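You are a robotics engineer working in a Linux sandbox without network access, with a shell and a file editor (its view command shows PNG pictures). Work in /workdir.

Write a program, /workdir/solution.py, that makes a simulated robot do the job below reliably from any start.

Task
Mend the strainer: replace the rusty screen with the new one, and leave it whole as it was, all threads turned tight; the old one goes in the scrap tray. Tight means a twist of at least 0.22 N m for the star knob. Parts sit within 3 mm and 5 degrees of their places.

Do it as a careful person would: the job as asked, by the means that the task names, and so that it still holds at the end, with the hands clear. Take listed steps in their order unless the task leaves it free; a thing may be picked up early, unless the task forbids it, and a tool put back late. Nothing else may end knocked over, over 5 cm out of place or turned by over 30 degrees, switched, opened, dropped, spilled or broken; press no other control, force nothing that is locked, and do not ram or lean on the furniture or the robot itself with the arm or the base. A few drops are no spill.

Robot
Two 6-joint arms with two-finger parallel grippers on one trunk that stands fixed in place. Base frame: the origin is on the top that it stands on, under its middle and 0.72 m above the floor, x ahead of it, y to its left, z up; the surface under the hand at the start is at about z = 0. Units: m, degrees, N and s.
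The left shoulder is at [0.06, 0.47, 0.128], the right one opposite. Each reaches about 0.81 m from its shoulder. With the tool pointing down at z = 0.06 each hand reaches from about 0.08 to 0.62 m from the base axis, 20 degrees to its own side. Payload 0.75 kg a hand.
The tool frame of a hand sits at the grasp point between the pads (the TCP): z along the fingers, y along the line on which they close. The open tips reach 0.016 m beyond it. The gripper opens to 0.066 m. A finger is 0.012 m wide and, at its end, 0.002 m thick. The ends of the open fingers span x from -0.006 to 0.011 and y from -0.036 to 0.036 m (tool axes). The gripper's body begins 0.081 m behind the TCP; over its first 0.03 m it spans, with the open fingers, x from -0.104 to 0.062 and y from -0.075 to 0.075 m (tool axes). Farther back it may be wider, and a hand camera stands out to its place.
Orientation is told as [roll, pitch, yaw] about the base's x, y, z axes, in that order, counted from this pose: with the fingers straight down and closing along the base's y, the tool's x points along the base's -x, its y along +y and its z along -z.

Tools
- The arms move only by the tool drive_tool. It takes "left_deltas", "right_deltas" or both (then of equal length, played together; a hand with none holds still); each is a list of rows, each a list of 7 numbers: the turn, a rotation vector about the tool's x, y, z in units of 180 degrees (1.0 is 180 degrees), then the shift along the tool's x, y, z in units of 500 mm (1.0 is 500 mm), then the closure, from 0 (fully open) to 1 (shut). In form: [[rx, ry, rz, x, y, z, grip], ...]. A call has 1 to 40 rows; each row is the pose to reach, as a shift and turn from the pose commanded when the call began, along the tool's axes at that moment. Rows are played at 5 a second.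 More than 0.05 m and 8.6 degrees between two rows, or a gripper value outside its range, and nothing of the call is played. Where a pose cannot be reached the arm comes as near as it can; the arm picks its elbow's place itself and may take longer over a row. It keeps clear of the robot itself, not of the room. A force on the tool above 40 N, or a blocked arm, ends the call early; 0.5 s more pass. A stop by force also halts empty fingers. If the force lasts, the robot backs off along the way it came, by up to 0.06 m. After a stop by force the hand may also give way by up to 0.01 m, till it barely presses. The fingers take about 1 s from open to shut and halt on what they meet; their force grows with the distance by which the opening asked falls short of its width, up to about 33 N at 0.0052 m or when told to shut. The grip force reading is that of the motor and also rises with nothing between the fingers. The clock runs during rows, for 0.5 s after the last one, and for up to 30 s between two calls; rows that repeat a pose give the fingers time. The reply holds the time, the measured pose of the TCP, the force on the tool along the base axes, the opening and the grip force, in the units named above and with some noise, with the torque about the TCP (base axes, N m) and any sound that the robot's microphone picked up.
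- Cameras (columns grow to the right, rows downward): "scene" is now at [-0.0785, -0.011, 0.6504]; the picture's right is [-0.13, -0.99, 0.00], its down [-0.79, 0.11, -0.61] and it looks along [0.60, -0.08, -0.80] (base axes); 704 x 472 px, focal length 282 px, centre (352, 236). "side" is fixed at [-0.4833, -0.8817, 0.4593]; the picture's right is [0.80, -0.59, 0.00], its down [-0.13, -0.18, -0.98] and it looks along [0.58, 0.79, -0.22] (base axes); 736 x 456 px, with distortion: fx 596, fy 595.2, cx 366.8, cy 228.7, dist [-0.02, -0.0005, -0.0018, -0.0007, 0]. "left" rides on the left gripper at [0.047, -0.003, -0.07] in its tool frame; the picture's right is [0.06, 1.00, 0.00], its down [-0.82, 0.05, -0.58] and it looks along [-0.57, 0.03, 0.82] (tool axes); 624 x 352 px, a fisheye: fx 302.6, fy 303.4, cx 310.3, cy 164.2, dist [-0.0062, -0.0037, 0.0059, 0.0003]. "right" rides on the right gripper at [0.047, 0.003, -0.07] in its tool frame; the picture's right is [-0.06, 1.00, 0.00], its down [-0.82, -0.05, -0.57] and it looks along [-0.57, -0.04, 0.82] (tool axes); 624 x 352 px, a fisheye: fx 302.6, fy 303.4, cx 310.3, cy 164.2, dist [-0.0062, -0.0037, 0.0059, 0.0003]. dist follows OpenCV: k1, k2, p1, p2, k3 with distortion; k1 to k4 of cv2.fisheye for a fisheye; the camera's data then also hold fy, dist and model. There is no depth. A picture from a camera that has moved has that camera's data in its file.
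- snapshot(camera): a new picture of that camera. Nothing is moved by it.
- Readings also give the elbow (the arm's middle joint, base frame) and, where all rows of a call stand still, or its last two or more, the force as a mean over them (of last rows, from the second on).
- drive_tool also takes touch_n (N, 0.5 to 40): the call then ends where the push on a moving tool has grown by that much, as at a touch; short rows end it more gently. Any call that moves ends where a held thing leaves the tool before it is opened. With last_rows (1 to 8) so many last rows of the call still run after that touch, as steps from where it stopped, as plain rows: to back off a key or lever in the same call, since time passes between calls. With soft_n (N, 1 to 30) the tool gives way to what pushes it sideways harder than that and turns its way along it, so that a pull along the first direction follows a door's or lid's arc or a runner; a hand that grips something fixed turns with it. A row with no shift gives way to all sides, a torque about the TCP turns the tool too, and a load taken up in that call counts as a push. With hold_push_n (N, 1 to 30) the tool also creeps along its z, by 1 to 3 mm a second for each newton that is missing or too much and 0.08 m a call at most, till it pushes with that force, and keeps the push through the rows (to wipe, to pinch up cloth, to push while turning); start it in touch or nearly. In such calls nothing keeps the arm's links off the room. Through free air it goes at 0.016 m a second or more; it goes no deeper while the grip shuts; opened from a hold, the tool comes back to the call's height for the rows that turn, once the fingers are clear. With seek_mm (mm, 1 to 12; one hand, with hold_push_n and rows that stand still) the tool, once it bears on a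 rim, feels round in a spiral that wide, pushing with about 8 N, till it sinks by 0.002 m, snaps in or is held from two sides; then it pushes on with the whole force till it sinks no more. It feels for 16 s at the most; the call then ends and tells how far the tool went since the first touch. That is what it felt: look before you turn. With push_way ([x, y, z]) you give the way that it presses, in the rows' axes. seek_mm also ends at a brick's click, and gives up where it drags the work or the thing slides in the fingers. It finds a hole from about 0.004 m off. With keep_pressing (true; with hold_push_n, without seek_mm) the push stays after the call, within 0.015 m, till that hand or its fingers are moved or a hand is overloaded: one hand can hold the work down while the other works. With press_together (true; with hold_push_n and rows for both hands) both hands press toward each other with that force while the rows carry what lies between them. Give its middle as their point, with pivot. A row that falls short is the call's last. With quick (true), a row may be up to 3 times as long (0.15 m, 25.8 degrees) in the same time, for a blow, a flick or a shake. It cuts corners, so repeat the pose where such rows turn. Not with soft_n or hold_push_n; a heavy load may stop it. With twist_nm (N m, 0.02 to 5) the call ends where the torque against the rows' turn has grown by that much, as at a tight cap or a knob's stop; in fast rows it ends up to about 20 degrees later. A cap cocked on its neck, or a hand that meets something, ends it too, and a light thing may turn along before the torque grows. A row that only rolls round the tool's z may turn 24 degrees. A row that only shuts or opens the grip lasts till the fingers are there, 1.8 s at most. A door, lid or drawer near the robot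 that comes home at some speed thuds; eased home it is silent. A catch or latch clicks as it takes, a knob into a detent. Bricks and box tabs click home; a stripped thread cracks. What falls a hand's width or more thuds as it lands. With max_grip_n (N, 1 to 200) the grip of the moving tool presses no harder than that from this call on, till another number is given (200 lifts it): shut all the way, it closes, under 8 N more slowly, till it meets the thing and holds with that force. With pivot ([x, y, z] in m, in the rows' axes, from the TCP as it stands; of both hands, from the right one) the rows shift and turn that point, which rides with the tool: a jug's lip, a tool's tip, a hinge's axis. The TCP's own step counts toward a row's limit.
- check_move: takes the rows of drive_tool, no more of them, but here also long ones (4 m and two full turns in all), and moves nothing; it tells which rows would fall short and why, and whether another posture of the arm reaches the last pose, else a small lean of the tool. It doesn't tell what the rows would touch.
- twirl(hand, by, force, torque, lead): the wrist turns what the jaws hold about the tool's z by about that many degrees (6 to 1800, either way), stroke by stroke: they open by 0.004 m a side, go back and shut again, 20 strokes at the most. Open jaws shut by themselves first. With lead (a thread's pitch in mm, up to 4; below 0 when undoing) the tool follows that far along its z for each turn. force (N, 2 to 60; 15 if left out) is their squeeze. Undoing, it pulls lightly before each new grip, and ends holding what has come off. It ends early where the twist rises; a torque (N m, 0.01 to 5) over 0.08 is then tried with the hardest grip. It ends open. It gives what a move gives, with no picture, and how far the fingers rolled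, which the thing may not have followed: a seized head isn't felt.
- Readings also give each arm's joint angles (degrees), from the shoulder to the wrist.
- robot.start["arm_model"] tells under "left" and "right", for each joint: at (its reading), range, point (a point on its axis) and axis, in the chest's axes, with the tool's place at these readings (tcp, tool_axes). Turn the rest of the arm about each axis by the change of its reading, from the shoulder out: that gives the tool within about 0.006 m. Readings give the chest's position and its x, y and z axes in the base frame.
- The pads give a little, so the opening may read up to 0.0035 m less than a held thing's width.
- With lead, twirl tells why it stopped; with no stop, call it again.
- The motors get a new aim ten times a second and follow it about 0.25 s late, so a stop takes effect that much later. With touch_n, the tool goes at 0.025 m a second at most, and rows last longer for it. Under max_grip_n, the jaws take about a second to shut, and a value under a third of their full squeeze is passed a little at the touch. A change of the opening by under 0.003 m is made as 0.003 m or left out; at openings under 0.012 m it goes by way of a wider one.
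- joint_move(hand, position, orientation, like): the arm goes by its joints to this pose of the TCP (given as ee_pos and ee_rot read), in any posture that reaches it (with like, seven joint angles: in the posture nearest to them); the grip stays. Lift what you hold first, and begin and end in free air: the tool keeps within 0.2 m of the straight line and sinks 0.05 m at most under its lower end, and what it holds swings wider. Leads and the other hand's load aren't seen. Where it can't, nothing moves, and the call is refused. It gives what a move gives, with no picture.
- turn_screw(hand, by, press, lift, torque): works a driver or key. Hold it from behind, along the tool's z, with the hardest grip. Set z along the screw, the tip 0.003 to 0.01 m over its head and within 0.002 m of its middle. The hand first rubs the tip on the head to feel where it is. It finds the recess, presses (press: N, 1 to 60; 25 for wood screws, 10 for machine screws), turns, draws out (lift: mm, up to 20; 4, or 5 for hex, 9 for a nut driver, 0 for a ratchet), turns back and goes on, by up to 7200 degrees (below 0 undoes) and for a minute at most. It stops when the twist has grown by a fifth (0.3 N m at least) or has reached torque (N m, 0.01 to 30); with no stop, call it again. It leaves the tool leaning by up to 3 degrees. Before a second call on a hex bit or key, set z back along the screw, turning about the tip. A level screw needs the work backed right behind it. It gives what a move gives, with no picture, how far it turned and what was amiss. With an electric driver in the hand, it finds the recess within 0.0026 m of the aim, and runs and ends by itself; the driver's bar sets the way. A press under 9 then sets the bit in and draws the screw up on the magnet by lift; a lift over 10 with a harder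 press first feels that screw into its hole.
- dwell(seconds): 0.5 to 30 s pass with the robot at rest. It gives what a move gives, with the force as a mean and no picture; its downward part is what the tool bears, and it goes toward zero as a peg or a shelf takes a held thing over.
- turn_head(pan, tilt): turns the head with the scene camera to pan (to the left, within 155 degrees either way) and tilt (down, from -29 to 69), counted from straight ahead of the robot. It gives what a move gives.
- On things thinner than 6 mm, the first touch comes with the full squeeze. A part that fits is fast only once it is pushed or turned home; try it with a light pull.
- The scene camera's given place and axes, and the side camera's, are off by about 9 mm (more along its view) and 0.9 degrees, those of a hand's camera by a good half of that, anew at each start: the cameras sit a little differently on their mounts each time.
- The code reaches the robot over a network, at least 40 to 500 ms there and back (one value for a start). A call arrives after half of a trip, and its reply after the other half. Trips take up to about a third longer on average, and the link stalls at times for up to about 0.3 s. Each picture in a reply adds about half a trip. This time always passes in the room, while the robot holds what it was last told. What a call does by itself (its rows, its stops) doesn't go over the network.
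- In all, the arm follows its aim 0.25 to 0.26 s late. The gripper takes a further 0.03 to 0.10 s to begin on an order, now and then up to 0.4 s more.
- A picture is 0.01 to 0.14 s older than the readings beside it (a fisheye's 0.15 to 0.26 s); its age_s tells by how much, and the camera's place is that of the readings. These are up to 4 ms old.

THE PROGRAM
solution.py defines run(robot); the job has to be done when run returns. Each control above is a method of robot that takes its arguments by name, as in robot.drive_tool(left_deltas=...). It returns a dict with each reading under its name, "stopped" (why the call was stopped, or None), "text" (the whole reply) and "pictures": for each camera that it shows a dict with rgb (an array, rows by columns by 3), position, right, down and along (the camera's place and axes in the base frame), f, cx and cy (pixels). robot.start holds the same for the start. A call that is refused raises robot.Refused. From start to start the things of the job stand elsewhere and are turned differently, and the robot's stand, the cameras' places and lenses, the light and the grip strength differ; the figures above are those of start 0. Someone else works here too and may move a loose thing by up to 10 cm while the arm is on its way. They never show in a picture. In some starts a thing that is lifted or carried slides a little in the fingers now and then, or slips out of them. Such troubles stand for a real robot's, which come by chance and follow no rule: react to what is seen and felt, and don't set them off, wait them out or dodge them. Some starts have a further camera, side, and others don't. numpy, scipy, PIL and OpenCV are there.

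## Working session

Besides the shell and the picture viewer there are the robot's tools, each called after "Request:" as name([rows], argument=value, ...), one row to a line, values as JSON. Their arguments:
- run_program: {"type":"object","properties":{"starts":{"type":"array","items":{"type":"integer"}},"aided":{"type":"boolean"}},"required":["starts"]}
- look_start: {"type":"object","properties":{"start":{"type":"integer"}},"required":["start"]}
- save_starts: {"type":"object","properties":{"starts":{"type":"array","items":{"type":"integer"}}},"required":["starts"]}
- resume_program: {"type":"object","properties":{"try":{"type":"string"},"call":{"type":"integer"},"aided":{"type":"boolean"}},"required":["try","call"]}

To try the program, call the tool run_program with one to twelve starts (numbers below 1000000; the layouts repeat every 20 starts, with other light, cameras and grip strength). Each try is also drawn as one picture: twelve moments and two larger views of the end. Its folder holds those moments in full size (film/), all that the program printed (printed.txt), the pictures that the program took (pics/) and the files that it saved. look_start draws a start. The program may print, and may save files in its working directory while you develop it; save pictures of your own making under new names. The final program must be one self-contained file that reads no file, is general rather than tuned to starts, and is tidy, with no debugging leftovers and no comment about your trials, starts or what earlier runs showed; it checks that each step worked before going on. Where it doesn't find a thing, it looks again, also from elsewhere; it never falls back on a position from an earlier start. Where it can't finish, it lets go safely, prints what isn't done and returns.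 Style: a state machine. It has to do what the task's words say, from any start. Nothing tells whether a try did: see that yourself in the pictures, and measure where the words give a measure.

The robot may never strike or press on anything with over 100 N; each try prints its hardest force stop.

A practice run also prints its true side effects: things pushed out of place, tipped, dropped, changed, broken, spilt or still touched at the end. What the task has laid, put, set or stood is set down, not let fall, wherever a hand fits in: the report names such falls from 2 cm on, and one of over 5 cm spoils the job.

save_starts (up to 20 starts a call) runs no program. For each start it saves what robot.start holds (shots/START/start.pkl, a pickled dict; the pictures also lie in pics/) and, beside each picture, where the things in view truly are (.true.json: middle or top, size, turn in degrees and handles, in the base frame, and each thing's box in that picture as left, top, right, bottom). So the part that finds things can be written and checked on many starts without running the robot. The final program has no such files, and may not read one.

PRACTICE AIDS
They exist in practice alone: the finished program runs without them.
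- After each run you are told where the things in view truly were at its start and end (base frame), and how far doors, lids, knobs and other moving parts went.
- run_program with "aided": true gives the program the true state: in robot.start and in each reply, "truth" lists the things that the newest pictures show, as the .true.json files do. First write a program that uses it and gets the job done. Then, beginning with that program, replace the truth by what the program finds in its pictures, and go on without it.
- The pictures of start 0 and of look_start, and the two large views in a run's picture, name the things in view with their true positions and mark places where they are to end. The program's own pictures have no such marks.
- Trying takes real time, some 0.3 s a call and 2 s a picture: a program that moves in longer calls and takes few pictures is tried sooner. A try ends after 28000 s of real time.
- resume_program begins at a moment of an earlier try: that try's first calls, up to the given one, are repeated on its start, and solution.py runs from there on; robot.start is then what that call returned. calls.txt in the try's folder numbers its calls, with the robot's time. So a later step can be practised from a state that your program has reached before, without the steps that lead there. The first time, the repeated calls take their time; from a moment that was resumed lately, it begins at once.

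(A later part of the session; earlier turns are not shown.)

```bash
cd /workdir; cat src/g_hand.py
```

```text
# ---------------------------------------------------------------- handling

FINGERTIP = 0.016
CLUTTER_HEIGHT = 0.08
LIGHT_PULL = 19.0
SLIDING = sigmas([0.3, 1.0, 0.3], [0.6, 0.2, 5])


class Hand(Arm):
    """An arm that knows the bench and what it holds."""

    def __init__(self, robot, side, bench):
        super().__init__(robot, side)
        self.bench, self.held, self.grip, self.parked = bench, None, EYE, False

    @property
    def shoulder(self):
        return apply(self.base(self.errors), self.chain.pivots[0])

    @property
    def load(self):
        return placed(self.held.hull, self.tool @ self.grip) if self.held else []

    def look(self):
        view = self.picture()
        self.sight(view, self.bench.landmarks(), self.bench.surroundings() + self.load)
        return view

    # -- getting about

    def riders(self, width=None):
        """Points on the hand and its load; on the hand alone where an opening is given."""
        if width is not None or self.held is None:
            return hand_points(width or self.width)
        return np.vstack([hand_points(self.width), apply(self.grip, self.held.points)])

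    def hang(self, where):
        """How far the hand and its load reach down below the tool in a pose."""
        return where[2, 3] - apply(where, self.riders())[:, 2].min()

    def room(self, path, *without, width=None):
        """How near the hand, its load and the forearm come to anything along a path, or the palm to the table."""
        base, riders, hand, forearm = self.nudge @ self.base(self.errors), self.riders(width), [], []
        for joints in path:
            tool, pivots, _ = self.chain.forward(joints + self.errors[:6])
            hand.append(apply(base @ tool, riders))
            forearm.append(apply(base, np.linspace(pivots[2], pivots[4], 8)[2:]))
        return min(self.bench.clearance(np.vstack(hand), *without).min(), np.array(hand)[:, :len(PALM), 2].min(),
                   self.bench.clearance(np.vstack(forearm), *without).min() - 0.035)

    def drawn_in(self, target, height):
        """The joints for a pose raised to a height; drawn toward the shoulder and straightened as the reach needs."""
        inward = (self.shoulder - target[:3, 3]) * [1, 1, 0]
        for where in [target] + [above(target[:3, 3], heading(target))] * int(lean(target) < 174):
            for share in np.arange(0, 0.3, 0.02):
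                joints = self.posture(shift(*(share * inward)) @ raised(where, height - target[2, 3]))
                if joints is not None:
                    return joints
        return None

    def exits(self, where, needed):
        """Ways out from a pose: up over the clutter, then straight on or to a side with more room."""
        height, ways = max(where[2, 3], CLUTTER_HEIGHT + self.hang(where)), []
        for aside in disc(0.1, 0.05):
            corners = [self.posture(where), self.drawn_in(where, height), self.drawn_in(shift(*aside) @ where, height)]
            if all(joints is not None for joints in corners) and self.room(self.subdivided(corners)) >= needed:
                ways.append((norm(aside) - 5 * self.room(corners[2:]), corners, shift(*aside) @ where))
        return [way[1:] for way in sorted(ways, key=lambda way: way[0])[:2]]

    def crossing(self, before, start, target, after, needed):
        """The lowest free way up from one pose, across and down to another, between given corners; or None."""
        lowest = max(self.model_tool(joints, self.errors)[2, 3] for joints in (before[-1], after[0]))
        if norm((target - start)[:2, 3]) > 0.02:
            lowest = max(lowest, CLUTTER_HEIGHT + max(self.hang(start), self.hang(target)))
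        over_strainer = [pose(where[:3, :3], [0.02, 0, 0]) for where in (start, target)]
        for height in np.arange(lowest, max(0.37, lowest + MM), 0.02):
            for via in ([], over_strainer):
                corners = [self.drawn_in(where, height) for where in (start, *via, target)]
                if all(corner is not None for corner in corners):
                    path = self.subdivided(before + corners + after)
                    if self.room(path) >= needed:
                        return path
        return None

    def route(self, target, margin):
        """A way to a pose that keeps clear of everything, or None."""
        goal = self.posture(target)
        if goal is None:
            return None
        needed = min(margin, self.room([self.joints]), self.room([goal])) - 2 * MM
        path = self.crossing([self.joints], self.tool, target, [goal], needed)
        if path is None:
            for (before, start), (after, end) in itertools.product(self.exits(self.tool, needed),
                                                                   self.exits(target, needed)):
                path = path or self.crossing([self.joints] + before[1:], start, end, after[::-1], needed)
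        return path

    def subdivided(self, corners):
        path = []
        for a, b in zip(corners, corners[1:]):
            length = norm((self.chain.forward(a)[0] - self.chain.forward(b)[0])[:3, 3])
            count = int(np.ceil(max(length / 0.025, np.degrees(np.abs(b - a).max()) / 7, 1)))
            path += list(np.linspace(a, b, count + 1)[1:]) + [b] * int(length > 0.02)
        return path

    def try_to_go(self, targets, margin=0.02):
        """Travel to the first of these poses to which there is a way. Gives that pose, or None."""
        for target in itertools.islice(targets, 8):
            path = self.route(target, margin) or self.route(target, margin / 2)
            if path is not None:
                self.parked = False
                self.travel(path)
                self.nudge = EYE
                return target
        return None

    def go(self, targets, margin=0.02):
        target = self.try_to_go(targets, margin)
        if target is None:
            raise Trouble(f"the {self.side} hand finds no free way")
        return target

    def ranked(self, targets, lift=0.0, least_room=0.004, without=(), width=None):
        """Those poses that the hand can take and rise from; the roomy and near ones first."""
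        choices = []
        for target in targets:
            path = [self.posture(target)] + ([self.posture(raised(target, lift))] if lift else [])
            if all(joints is not None for joints in path):
                room = self.room(path, *without, width=width)
                if room > least_room:
                    strain = np.maximum(0, np.abs(path[0][2:]) - np.radians([145, 30, 110, 125])).sum()
                    effort = abs(path[0][5] - self.joints[5]) + 4 * strain
                    choices.append((effort - 300 * min(room - least_room, 0.016), target))
        return [target for _, target in sorted(choices, key=lambda choice: choice[0])]

    def viewpoints(self, point, radius):
        """Poses from which the camera has a free view of what lies within a radius of a point."""
        def sees(tool):
            eye = apply(tool @ self.mount, np.zeros(3))
            distance = norm(point - eye)
            return cast(self.bench.scene(), eye, (point - eye)[None] / distance)[0][0] > distance - radius

        for back in (0, 0.04, 0.08, 0.12):
            tools = [above(point, yaw) @ shift(0.04 + back / 2, 0, -0.05 - 1.5 * radius - back)
                     for yaw in range(0, 360, 30)]
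            tools = self.ranked([tool for tool in tools if sees(tool)], least_room=0.02)
            if tools:
                return tools
        return []

    def rest_pose(self):
        return self.base_guess @ above((0.2, 0.36 if self.side == "left" else -0.36, 0.33), 0)

    def park(self):
        if self.parked:
            return
        if self.bench.overview is None:
            corners = [self.drawn_in(self.tool, max(self.tool[2, 3], 0.33)), self.posture(self.rest_pose())]
            self.travel(self.subdivided([self.joints] + [joints for joints in corners if joints is not None]))
        else:
            self.go([self.rest_pose()])
        self.parked = True

    def learn_errors(self):
        """Look at the strainer from several sides, until the arm knows where it truly is."""
        rolls = []
        while len(self.sightings) < 4:
            if self.closure:
                self.set_opening(OPEN_WIDTH)
            depth, margin = (0.2, 0.045) if len(self.sightings) < 2 else (0.15, 0.025)
            choices = []
            for yaw, further in itertools.product(range(0, 360, 20), (0, 0.05, 0.1, 0.15)):
                ahead = 0.03 + 0.045 * abs(np.sin(np.radians(yaw))) + further
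                for tool in self.ranked([above((0, 0, 0.04), yaw) @ shift(ahead, 0, -depth)], least_room=margin):
                    roll = self.posture(tool)[5]
                    novelty = min([abs(roll - other) for other in rolls] + [1.2])
                    choices.append((novelty - 4 * further - 0.1 * abs(roll - self.joints[5]), tool))
            if len(rolls) == 8 or not choices:
                raise Trouble(f"the {self.side} hand cannot make out the strainer")
            self.go([tool for _, tool in sorted(choices, key=lambda choice: -choice[0])], margin)
            self.look()
            rolls.append(self.joints[5])

    # -- holding

    def holds(self, part):
        return part.width - 3.5 * MM < self.width < 2 * part.radius + 3.5 * MM

    def check_hold(self):
        part = self.held
        if not self.holds(part):
            self.held, part.last_seen = None, self.tool[:3, 3]
            raise Trouble(f"the {part.name} has slipped out")

    def regauge(self):
        """Find how far the held part has slid in the fingers. False where it does not look as it should."""
        part, view = self.held, self.look()
        tool = view.camera @ inv(self.mount)
        slides = np.arange(-6, 18, 0.5)[:, None] * MM * tool[:3, 2]
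        scores = likeness(view, view.slopes(1.2), placed(part.marks, tool @ self.grip), slides)
        start = shift(*slides[scores.argmax()]) @ tool
        fit = fit_part(view, part.marks, start, self.bench.scene(), SLIDING, (4, 3, 2, 2), offset=self.grip)
        if not fit.good:
            return False
        self.grip = inv(tool) @ fit.where @ self.grip
        return True

    def sink(self, target, stride):
        """Go down to a pose, pushing only lightly if something is in the way. Gives the height left."""
        aim = target
        for _ in range(2):
            if not self.follow(self.plan([aim], stride)):
                raise Trouble(f"the {self.side} hand met something: {self.reply['stopped']}")
            left = self.off(target)[2]
            if left < 1.5 * MM:
                break
            aim = raised(target, -min(left, 3 * MM))
        return left

    def rise(self, height, stride=0.008):
        tool = self.tool
        self.move(above(tool[:3, 3] + [0, 0, height], heading(tool)) if lean(tool) > 177 else raised(tool, height),
                  stride=stride)

    def back_off(self, height, most):
        """Rise straight toward a height, as far as the reach allows."""
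        for rise in np.arange(min(height - self.tool[2, 3], most), 0, -0.01):
            if self.posture(raised(self.tool, rise)) is not None:
                return self.rise(rise)

    def grasps(self, part, place):
        """The poses that the hand can take to grip a part as nearly from its top as there is room for."""
        slant = partial(part.slant, place)
        for _, grasps in itertools.groupby(sorted(part.grasps(place), key=slant), slant):
            tools = self.ranked(grasps, part.entry + 0.025, 0.001, self.bench.seated() if part.seated else [part],
                                part.opening)
            if tools:
                return part.as_taken(tools, place)
        return []

    def reach_for(self, part, grasp):
        """Bring the open fingers down round a part."""
        over = apply(part.place, part.points)[:, 2].max() + FINGERTIP + 0.014 - grasp[2, 3]
        self.set_opening(part.opening)
        self.go([raised(grasp, over)])
        view = self.look()
        if not part.seated:
            found = self.bench.confirm(view, part, part.place)
            if found is None or abs(lean(found) - lean(part.place)) > 20:
                raise Trouble(f"the {part.name} is not where it was")
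            part.place, wanted = found, grasp
            grasp = min(part.grasps(found), key=lambda tool: norm(to_vector(inv(wanted) @ tool)))
        self.settle(raised(grasp, over), 0.8 * MM)
        if self.sink(grasp, 0.006) > 4 * MM:
            raise Trouble(f"the fingers do not get down beside the {part.name}")

    def pick_up(self, part, grasp):
        self.reach_for(part, grasp)
        self.set_opening(0)
        if not self.holds(part):
            raise Trouble(f"the fingers missed the {part.name}")
        if not part.seated:
            across = (self.tool[:3, 3] - part.foot(part.place)) @ self.tool[:3, 1] * self.tool[:3, 1] * [1, 1, 0]
            part.place = shift(*across) @ part.place
        if part.stands:
            fit = fit_part(self.picture(), part.marks, part.place, self.bench.scene(part), ON_A_LEVEL, (8, 4, 2, 2))
            if not fit.good:
                raise Trouble(f"the {part.name} does not look right in the fingers")
            part.place = fit.where
        self.lift(part)

    def lift(self, part):
        self.held, self.grip = part, inv(self.tool) @ part.place
        if part.seated and not isinstance(part, Knob):
            part.yaw_taken = heading(self.tool)
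        height = part.seat[2, 3] + part.entry + 0.022 - part.place[2, 3] if part.over_seat else 0.02
        part.place, part.seated = None, False
        self.rise(max(height, 0.006), 0.005)
        self.check_hold()

    def let_go(self):
        """Open the fingers and rise clear of the part, which stays where it is."""
        part, self.held = self.held, None
        part.place = self.tool @ self.grip
        self.set_opening(part.opening)
        self.rise(apply(part.place, part.points)[:, 2].max() + FINGERTIP + 0.025 - self.tool[2, 3])

    def landings(self, part, grip, spots, *without):
        """Tool poses that set a held part down on one of these spots, in the most upright rest that they can.

        A part that cannot be stood up at once is laid so that the next grip gets nearer to its top.
        """
        def leads_on(place):
            return any(part.slant(place, tool) < max(rest - 30, 45) for tool in self.grasps(part, place)[:1])

        def touching_down(tilt):
            tool = above(np.zeros(3), 90) @ turn("y", tilt)
            return shift(*-part.foot(tool @ grip)) @ tool

        slant = np.degrees(np.arctan2(grip[0, 2], -grip[2, 2]))
        for rest, slack in itertools.product(part.rests, (0, 10, 20)):
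            tilt = slant - np.copysign(rest, slant)
            level = touching_down(tilt - np.copysign(slack, tilt))
            at_rest = inv(level) @ touching_down(tilt) @ grip
            if slack <= abs(tilt) and min(apply(level, FINGER_ENDS)[:, 2].min(),
                                          apply(level, PALM)[:, 2].min() - 0.012) > 0:
                for spot in spots:
                    tools = self.ranked([where @ level for where in part.turned(spot)], 0.07, 0.012, without,
                                        part.opening)
                    yield from itertools.islice(
                        (tool for tool in tools if rest in part.upright or leads_on(tool @ at_rest)), 1)

    def has_room_for(self, part):
        grip = inv(above((0, 0, part.grip_height), 90))
        return any(True for _ in self.landings(part, grip, self.bench.free_spots(part, self.shoulder)))

    def hover(self, spots, height, *without):
        """Bring the held part over the first of these spots that the hand can get to. Gives the pose for landing."""
        over = self.go(raised(tool, height) for tool in self.landings(self.held, self.grip, spots, *without))
        self.settle(over, 2 * MM)
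        self.check_hold()
        place = raised(over @ self.grip, -height)
        if lean(place) < 20:
            self.regauge()
        return place @ inv(self.grip)

    def put_down(self, landing):
        self.follow(self.plan([raised(landing, -2.5 * MM)], 0.004))
        self.check_hold()
        self.let_go()

    def put_aside(self):
        self.put_down(self.hover(self.bench.free_spots(self.held, self.shoulder), 0.02))

    # -- fitting

    def insert(self, seat):
        """Lower the held part into its seat, feeling round for it where it does not go in at once."""
        part = self.held
        entry = part.seat[2, 3] + part.entry - seat[2, 3]
        tools = self.ranked([where @ inv(self.grip) for where in part.turned(seat)], entry + 0.025, -0.002,
                            self.bench.seated(), part.opening)
        over = self.go(raised(tool, entry + 0.022) for tool in part.as_taken(tools, seat))
        self.lower_into(raised(over, -entry - 0.022) @ self.grip, entry)

    def lower_into(self, seat, entry):
        part = self.held
        for dx, dy in [(0, 0), (0, 0), (1, 0), (-1, 0), (0, 1), (0, -1)]:
            self.check_hold()
            if not self.regauge():
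                raise Trouble(f"the {part.name} has shifted in the fingers")
            target = shift(dx * MM, dy * MM) @ seat @ inv(self.grip)
            self.settle(raised(target, entry + 0.004), 0.3 * MM, self.grip)
            entered = entry < 0.01 or self.sink(raised(target, entry - 0.008), 0.002) < 4 * MM
            if entered:
                self.follow(self.plan([raised(target, -2 * MM)], 0.002))
                self.check_hold()
                if self.off(seat @ inv(self.grip))[2] > 2.5 * MM:
                    self.regauge()
                if self.off(seat @ inv(self.grip))[2] < 3 * MM:
                    return
            self.move(raised(seat @ inv(self.grip), entry + 0.012), stride=0.005)
        raise Trouble(f"the {part.name} does not go into its seat")

    # -- turning

    def sweep(self, point):
        """The lowest and highest yaw between which the hand is free to roll over a point."""
        joints = self.posture(above(point, heading(self.tool)))
        if joints is None:
            joints = self.posture(above(point, heading(self.tool) + 180))
        if joints is None:
            raise Trouble(f"the {self.side} hand cannot reach the knob")
        middle = np.r_[joints[:5], 0]
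        way = np.sign(self.chain.forward(middle)[2][5, 2])
        rolls = np.arange(-165, 166, 5)
        free = [self.room([np.r_[joints[:5], way * np.radians(roll)]], *self.bench.seated(), width=0.05) > 0.015
                for roll in rolls]
        runs = [list(run) for is_free, run in itertools.groupby(zip(rolls, free), lambda pair: pair[1]) if is_free]
        run = max(runs, key=len, default=[])
        if len(run) < 28:
            raise Trouble("there is no room to turn the knob")
        yaw = heading(self.model_tool(middle, self.errors))
        return yaw + run[0][0], yaw + run[-1][0]

    def tug(self):
        """Pull lightly at what the fingers hold. True where it stays fast; the pull is then taken off again."""
        start, command = self.tool, self.command
        moved = self.follow(self.plan([raised(start, 0.006)], 0.003))
        for _ in range(8):
            if not moved or self.force[2] < -LIGHT_PULL:
                break
            if self.off(start)[2] > 0.008:
                return False
            moved = self.nudge_by([shift(z=-0.003)])
        self.drive([command])
        return True

    def tighten(self, twist):
        """Turn on in small steps until the twist is there. False where the wrist runs out of turn before."""
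        twists = []
        while len(twists) < 24 and abs(self.commanded[5]) < np.radians(168):
            self.nudge_by([turn("z", 2.5)] * 3)
            twists.append(self.twist)
            if len(twists) > 1 and np.mean(twists[-2:]) > twist:
                return True
        return False

    def wind_back(self, degrees):
        self.set_opening(0.05)
        self.nudge_by(rolled(degrees, 22))

    def centre_on(self, target):
        for _ in range(3):
            if norm(self.off(target) * [1, 1, 0.5]) > 1.2 * MM:
                self.move(target)


def rolled(degrees, step):
    """Steps that roll the tool anticlockwise, as seen from above."""
    count = int(np.ceil(abs(degrees) / step))
    return [turn("z", -degrees * i / count) for i in range(1, count + 1)]
```

```bash
cd /workdir; cat src/f_bench.py src/c_parts.py
```

```text
# ---------------------------------------------------------------- the bench

ON_A_LEVEL = sigmas([0.2, 0.2, 5], [5, 5, 0.4])
ANYHOW = sigmas(5, 5)
PAD = 0.01
FINGER_ENDS = [(-0.002, 0, 0.016), (0.009, 0, 0.016)]
TILTS = (0, -12, 12, -24, 24, -40, 40)


class Thing:
    """Something on the bench: how it looks, the room that it takes, and its pose while that is known."""

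    def __init__(self, name, solids, hull, yaws, likeness_needed, blur=1.8):
        self.name, self.hull, self.blur, self.period = name, hull, blur, 180
        self.place, self.last_seen = None, np.zeros(3)
        self.points = edge_samples(placed(hull), np.ones(3))[0]
        self.height, self.radius = self.points[:, 2].max(), norm(self.points[:, :2], axis=1).max()
        self.marks, self.guises = solids, [(solids, [turn("z", yaw) for yaw in yaws], likeness_needed)]

    def foot(self, where):
        """The point under the thing's middle that is level with its lowest point."""
        return np.r_[apply(where, [0, 0, self.height / 2])[:2], apply(where, self.points)[:, 2].min()]


class Part(Thing):
    """A part of the strainer. Upright, it is gripped along its x axis, and again after each turn by its period."""

    def fitted(self, seat, entry, grip_height, width, period=15, upright=(0,)):
        self.seat, self.entry, self.grip_height, self.width, self.period = seat, entry, grip_height, width, period
        self.place, self.seated, self.upright, self.rests = seat, True, upright, upright
        self.opening, self.yaw_taken = min(width + 0.02, OPEN_WIDTH), None
        return self

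    def may_lie(self, solids, yaws_by_lean):
        """Tell in which other ways the part can come to rest, and how it looks then."""
        self.rests += tuple(yaws_by_lean)
        postures = [turn("z", yaw) @ turn("x", slope) @ turn("z", 30)
                    for slope, yaws in yaws_by_lean.items() for yaw in yaws]
        self.guises.append((solids, [shift(*-self.foot(posture)) @ posture for posture in postures], 0.5))
        return self

    @property
    def stands(self):
        return lean(self.place) < 20 and self.place[2, 3] < 2.8 * MM

    @property
    def over_seat(self):
        return lean(self.place) < 20 and norm((self.place - self.seat)[:2, 3]) < 0.015

    def grasps(self, place):
        """Tool poses round the part in a pose, with the fingers closing on a level and ending above its foot."""
        axis, height = place[:3, 2], self.grip_height - PAD
        if lean(place) > 20:
            height = min(height, self.height / 2 + 0.005)
        if abs(axis[2]) > 0.9:
            yaws = heading(place) + np.arange(90, 450, self.period)
        else:
            yaws = np.degrees(np.arctan2(axis[1], axis[0])) + np.array([0, 180])
        tools = [above(apply(place, [0, 0, height]), yaw) @ turn("y", tilt) @ shift(z=-PAD)
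                 for yaw in yaws for tilt in TILTS]
        lowest = max(0, self.foot(place)[2]) + 3 * MM
        return [raised(tool, max(0, lowest - apply(tool, FINGER_ENDS)[:, 2].min())) for tool in tools]

    def slant(self, place, tool):
        """By about how many degrees a grasp differs from one straight over the part's top."""
        return 4 * round(min(abs(180 - lean(inv(tool) @ place) - rest) for rest in self.upright) / 4)

    def as_taken(self, tools, place):
        """Sort tool poses: first those that hold the part as it was held on leaving its seat."""
        return sorted(tools, key=lambda tool: self.yaw_taken is not None
                      and abs(wrap(heading(tool) - heading(place) - self.yaw_taken)) > 8)

    def turned(self, place):
        return [place @ turn("z", yaw) for yaw in range(0, 360, 180 if self.period == 180 else 15)]


class Knob(Part):
    """A star knob. Its turns are counted in degrees from the thread's start."""

    PITCH, THREAD = 0.00125, 2160

    def __init__(self, name, y):
        hull = [Tube(10.5, 0, 8, VAGUE, density=12), Tube(17, 8, 22.9, VAGUE, density=12)]
        super().__init__(name, KNOB, hull, range(0, 60, 5), 0.35)
        self.fitted(shift(0, y, 0.107), 0.013, 0.0235, 0.031, 60)
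        self.may_lie(KNOB, {53: range(0, 360, 15), 90: range(0, 360, 15), 180: range(0, 60, 10)})
        self.marks, self.turns, self.tight = KNOB_RING, self.THREAD, True

    @property
    def on_thread(self):
        return raised(self.seat, self.PITCH * (self.THREAD - np.clip(self.turns, 0, self.THREAD)) / 360)

    def grasp_on_thread(self, yaw):
        return above(apply(self.on_thread, [0, 0, self.grip_height]), yaw)


def screen(name, standing, lying, likeness_needed, blur):
    part = Part(name, standing, [Tube(17.8, 0, 67, VAGUE, density=12)], [0], likeness_needed, blur)
    return part.fitted(shift(z=0.016), 0.04, 0.066, 0.0342, upright=(0, 180)).may_lie(lying, {90: range(0, 180, 10)})


class Bench:
    """All that is known of the bench, in the strainer's frame."""

    def __init__(self):
        self.base, self.overview = EYE, None
        self.knobs = [Knob("left star knob", STUD_Y), Knob("right star knob", -STUD_Y)]
        self.bar = Part("clamp bar", BAR, BAR_HULL, range(0, 180, 5), 0.5)
        self.bar.fitted(shift(z=0.093), 0.027, 0.019, 0.0246, 180)
        self.cover = Part("cover", COVER, COVER_HULL, [0], 0.45)
        self.cover.fitted(shift(z=0.056), 0.027, 0.034, 0.0463).may_lie(COVER, {108: range(0, 360, 15)})
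        self.old_screen = screen("rusty screen", RUSTY_SCREEN, RUSTY_SCREEN, 0.45, 1.8)
        self.new_screen = screen("new screen", NEW_SCREEN, NEW_SCREEN_LYING, 0.22, 0.8)
        self.new_screen.place, self.new_screen.seated = None, False
        self.tray = Thing("scrap tray", TRAY, TRAY_HULL, range(0, 180, 10), 0.4)
        self.leaflet = Thing("leaflet", LEAFLET, LEAFLET_HULL, range(-45, 46, 3), 0.35)
        self.things = [*self.knobs, self.bar, self.cover, self.old_screen, self.new_screen, self.tray, self.leaflet]

    def surroundings(self, *without):
        return placed(ROBOT_FOOT, self.base) + [
            piece for thing in self.things if thing.place is not None and thing not in without
            for piece in placed(thing.hull, thing.place)]

    def scene(self, *without):
        return placed(BODY) + self.surroundings(*without)

    def seated(self):
        return [thing for thing in self.things if isinstance(thing, Part) and thing.seated]

    def landmarks(self):
        return placed(BODY) + [piece for knob in self.knobs if knob.tight for piece in placed(KNOB_RING, knob.seat)]

    def clearance(self, points, *without):
        return np.min([solid.distance(apply(inv(where), points)) for solid, where in self.scene(*without)], axis=0)

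    def level(self, point):
        """The height of the table, or of the tray's floor, under a point."""
        inside = self.tray.place is not None and (abs(apply(inv(self.tray.place), point)[:2]) < (0.06, 0.07)).all()
        return TRAY_FLOOR if inside else 0.0

    def may_be_at(self, thing, where):
        """False for a pose on the table that is inside something else, or far behind the robot."""
        middle = apply(where, [[0, 0, thing.height / 2]])
        return not isinstance(thing, Part) or (
            apply(inv(self.base), middle)[0, 0] > -0.15 and self.clearance(middle, thing)[0] > 0.006)

    def spot(self, view, thing, centre, radius, guises=None):
        """The rough poses in which a thing seems to lie on the table within a radius, the likeliest first."""
        view, found = view.hide(self.scene(thing)), []
        for solids, postures, likeness_needed in thing.guises[:guises]:
            score, where = search(view, solids, postures, np.array([centre[0], centre[1], 0]), radius, thing.blur)
            if score > likeness_needed and self.may_be_at(thing, where):
                found.append((score, where))
        return [where for _, where in sorted(found, key=lambda entry: -entry[0])]

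    def confirm(self, view, thing, expected):
        """The exact pose of a thing that lies about where it is expected, or None."""
        foot, best, result = thing.foot(expected), 0.0, None
        aloft = foot[2] > 0.012
        if not aloft:
            foot[2] = 0 if thing is self.tray else self.level(foot)
        for solids, postures, likeness_needed in thing.guises:
            score, where = search(view, solids, postures, foot, 0.012, min(thing.blur, 1.4))
            upright = lean(where) < 20
            if upright:
                where = where @ turn("z", thing.period * round((heading(expected) - heading(where)) / thing.period))
            level = shift(*thing.foot(where))
            offset = inv(level) @ where
            fit = fit_part(view, thing.marks if upright else solids, level, self.scene(thing),
                           ANYHOW if aloft else ON_A_LEVEL, (6, 4, 2, 2), offset=offset)
            alike = fit.good and score > 0.6 * likeness_needed if upright else (
                fit.share > 0.35 and score > max(best, likeness_needed))
            if alike and (fit.share > 0.77 if aloft else self.may_be_at(thing, where)):
                result = fit.where @ offset
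                if fit.share > 0.85:
                    break
            best = score
        return result

    def sits(self, view, part):
        """Whether a view shows a part in its seat."""
        fit = fit_part(view, part.marks, part.seat, self.scene(part), sigmas(0.3, 2), (4, 3, 2, 2))
        return fit.good and norm((fit.where - part.seat)[:3, 3]) < 3 * MM

    def tray_floor(self, view, load=()):
        """The shares of the tray's floor in a view that are bare red, and that are covered by something rusty."""
        pixels = view.project(apply(self.tray.place, disc(0.045, 0.002) + [0, 0, TRAY_FLOOR]))
        pixels = pixels[view.hide(load).shows(pixels)]
        if len(pixels) < 100:
            return 0.0, 0.0
        colour = view.sample(pixels[None])[0]
        warm, red = hue_of(colour) < -0.25, colour[:, 1] < 0.53 * colour[:, 0]
        return (warm & red).mean(), (warm & ~red).mean()

    def free_spots(self, part, shoulder):
        """Poses on bare table for a part; first those that are roomy, easy to reach and near to its seat."""
        spots = disc(0.42, 0.02)
        spots = spots[abs(norm((spots - shoulder)[:, :2], axis=1) - 0.37) < 0.19]
        busy = norm(self.overview.slopes(1.5).reshape(*self.overview.blocked.shape, 2, 2), axis=3).max(2) > 0.75
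        headroom = np.min([self.clearance(spots + [0, 0, height], part) for height in (0.18, 0.26, 0.34)], axis=0)
        awkward = (4 * np.maximum(0, abs(norm((spots - shoulder)[:, :2], axis=1) - 0.37) - 0.09)
                   + 4 * np.maximum(0, 0.14 - headroom) + 1.5 * np.maximum(0, 0.06 - spots[:, 0]))
        margin, choices = disc(0.02, 0.01)[:, None], []
        for posture in (EYE, turn("z", 90))[:2 if part.period == 180 else 1]:
            points = spots[:, None] + apply(posture, part.points)
            rooms = self.clearance(points.reshape(-1, 3), part).reshape(len(spots), -1).min(1)
            costs = norm(spots - part.seat[:3, 3], axis=1) + awkward + 12 * np.maximum(0, 0.055 - rooms)
            on_top = apply(inv(self.base), points)[..., 0].min(1) > TABLE_STARTS
            for i in np.flatnonzero(on_top & (rooms > 0.015)):
                pixels = self.overview.project(points[i] * [1, 1, 0] + margin).reshape(-1, 2)
                bare = self.overview.shows(pixels).all() and not busy[tuple(pixels.astype(int).T[::-1])].any()
                if bare and not self.level(spots[i]):
                    choices.append((costs[i], shift(*spots[i]) @ posture))
        spread = []
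        for _, where in sorted(choices, key=lambda choice: choice[0]):
            if all(np.abs(where - other).max() > 0.03 for other in spread):
                spread.append(where)
        return spread


# ---------------------------------------------------------------- the strainer and its parts

STUD_Y = 0.056


def strainer_body():
    solids = [Prism(rectangle(44.2, 58.9), 0.5, 10.3, BLUE), Tube(25, 10, 45, BLUE, density=4),
              Tube(39.7, 44.7, 62.4, BLUE, bore=34, density=72), Tube(35, 44.7, 55, BLUE, density=4),
              Tube(31.5, 55, 56.5, VAGUE, density=4)]
    for side in (turn("z", 0), turn("z", 180)):
        pipe = side @ shift(z=0.0302) @ turn("x", -90)
        solids += [Prism(hexagon(7.15), 10.3, 13.9, GREY, side @ shift(x, 0.048), 4) for x in (-0.0338, 0.0338)]
        solids += [Tube(18.15, 20, 62, BLUE, pipe), Tube(13.5, 62, 112, GREY, pipe),
                   Prism(hexagon(20.85), 85.15, 104.6, WARM, pipe, 4),
                   Prism(rectangle(10.9, 67, 36), 43, 54.8, BLUE, side),
                   Tube(8.5, 54.8, 93, VAGUE, side @ shift(y=STUD_Y), density=4),
                   Tube(4.5, 93, 121, VAGUE, side @ shift(y=STUD_Y), density=4)]
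    return solids


def star_knob():
    lobes = [Tube(5.1, 8, 23, DARK, turn("z", angle) @ shift(0.0128), density=12) for angle in range(0, 360, 60)]
    return lobes + [Tube(15, 8, 23, DARK, density=24), Tube(6.35, 22, 23.05, WARM),
                    Tube(10, 0.05, 9, DARK, density=16), Tube(10.05, 0, 0.1, GREY, bore=4.3, density=16)]


def clamp_bar():
    outline = [(12.5, 68), (9, 72), (-9, 72), (-12.5, 68), (-12.5, -68), (-9, -72), (9, -72), (12.5, -68)]
    return [Prism(outline, 13.9, 14, METAL)] + [
        Tube(4.6, 13.95, 14.05, DARK, shift(y=y), density=20) for y in (-STUD_Y, STUD_Y)]


BODY = strainer_body()
KNOB_RING = [Tube(6.35, 10, 23.1, WARM), Tube(12, 0, 23.05, GREY, density=4)]
KNOB = star_knob()
BAR = clamp_bar()
BAR_HULL = [Prism(rectangle(12.7, 72.2), 0, 14.2, VAGUE, spacing=12)]
COVER = [Tube(31.9, 9, 10, WARM, density=48), Tube(30.2, 0, 9, WARM, density=48),
         Tube(23.2, 10, 35.3, WARM, density=40), Tube(21.9, 35, 37, WARM, density=40)]
COVER_HULL = [Tube(32.2, 0, 10.3, VAGUE, density=16), Tube(23.5, 10, 37, VAGUE, density=12)]
NEW_SCREEN = [Tube(17.7, 66.9, 67, BRIGHT, bore=15.5, density=48), Tube(17.6, 0, 66.9, GREY, bore=15.6, density=4),
              Tube(15.6, 25, 66.9, DARK, bore=15.5, density=4)]
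NEW_SCREEN_LYING = [Tube(17.6, 0, 67, METAL)]
RUSTY_SCREEN = [Tube(17.5, 0, 67, WARM)]
TRAY = [Prism(rectangle(65, 75), 0, 30, WARM, spacing=10)]
TRAY_HULL = [Prism(rectangle(x, y + 1, y - 7), 0, 31, VAGUE, turn("z", yaw), 20)
             for x, y, yaw in ((66, 75, 0), (76, 65, 90), (66, 75, 180), (76, 65, 270))]
TRAY_FLOOR = 0.004
LEAFLET = [Prism([(-96.5, 0), (-96, 0), (55.5, 265), (55, 265)], -210, 210, BRIGHT, turn("x", 90), 12)]
LEAFLET_HULL = [Prism([(-96.5, 0), (96.5, 0), (55, 265)], -210, 210, VAGUE, turn("x", 90), 12)]
TABLE_STARTS = -0.04
ROBOT_FOOT = [Tube(50, 0, 52, VAGUE, density=12), Tube(38, 50, 105, VAGUE, density=12),
              Tube(20, 0, 520, VAGUE, shift(z=0.1) @ turn("y", -17), density=12)] + [
    Tube(radius, 0, height, VAGUE, shift(0.06, y), density=12)
    for y in (-0.47, 0.47) for radius, height in ((115, 25), (75, 180))]
PALM = edge_samples(placed([
    Prism(rectangle(30, 75), -125, -81, VAGUE, spacing=15), Prism(rectangle(25, 25), -100, -58, VAGUE, shift(0.05), 15),
    Prism(rectangle(83, 35), -125, -81, VAGUE, shift(-0.021), 15), Tube(45, -230, -125, VAGUE, density=12)]),
    np.ones(3))[0]


def hand_points(width):
    """Points on the outside of the gripper, in the tool frame."""
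    sections = [[(x, y, z) for x in xs for y in (0, thickness)] for xs, thickness, z in (
        ((-2, 9), 2.5, 16), ((-12, 16), 18, -18), ((-27, 28), 42, -58))]
    finger = np.vstack([np.linspace(a, b, 4).reshape(-1, 3) for a, b in zip(sections, sections[1:])]) * MM
    return np.vstack([PALM] + [(finger + [0, width / 2, 0]) * [1, side, 1] for side in (-1, 1)])


def finger_edges(width):
    """Points on the fingers' outline in the tool frame, with directions that keep the finger on one side."""
    pieces = []
    for side in (-1, 1):
        near, far, root, corner, back = (np.array([x, side * (width / 2 / MM + y), z]) * MM for x, y, z in (
            (4.87, 0, 16), (-1.19, 0, 16), (-15.51, 3.92, -25), (8.68, 2.08, 16), (13.99, 13.2, -10)))
        for a, b, count in ((back, corner, 16), (near, far, 8), (far, root, 24)):
            points, directions = line(a + (b - a) / 10, b - (b - a) / 10, count)
            pieces.append((points, directions * side))
    return joined(pieces)
```

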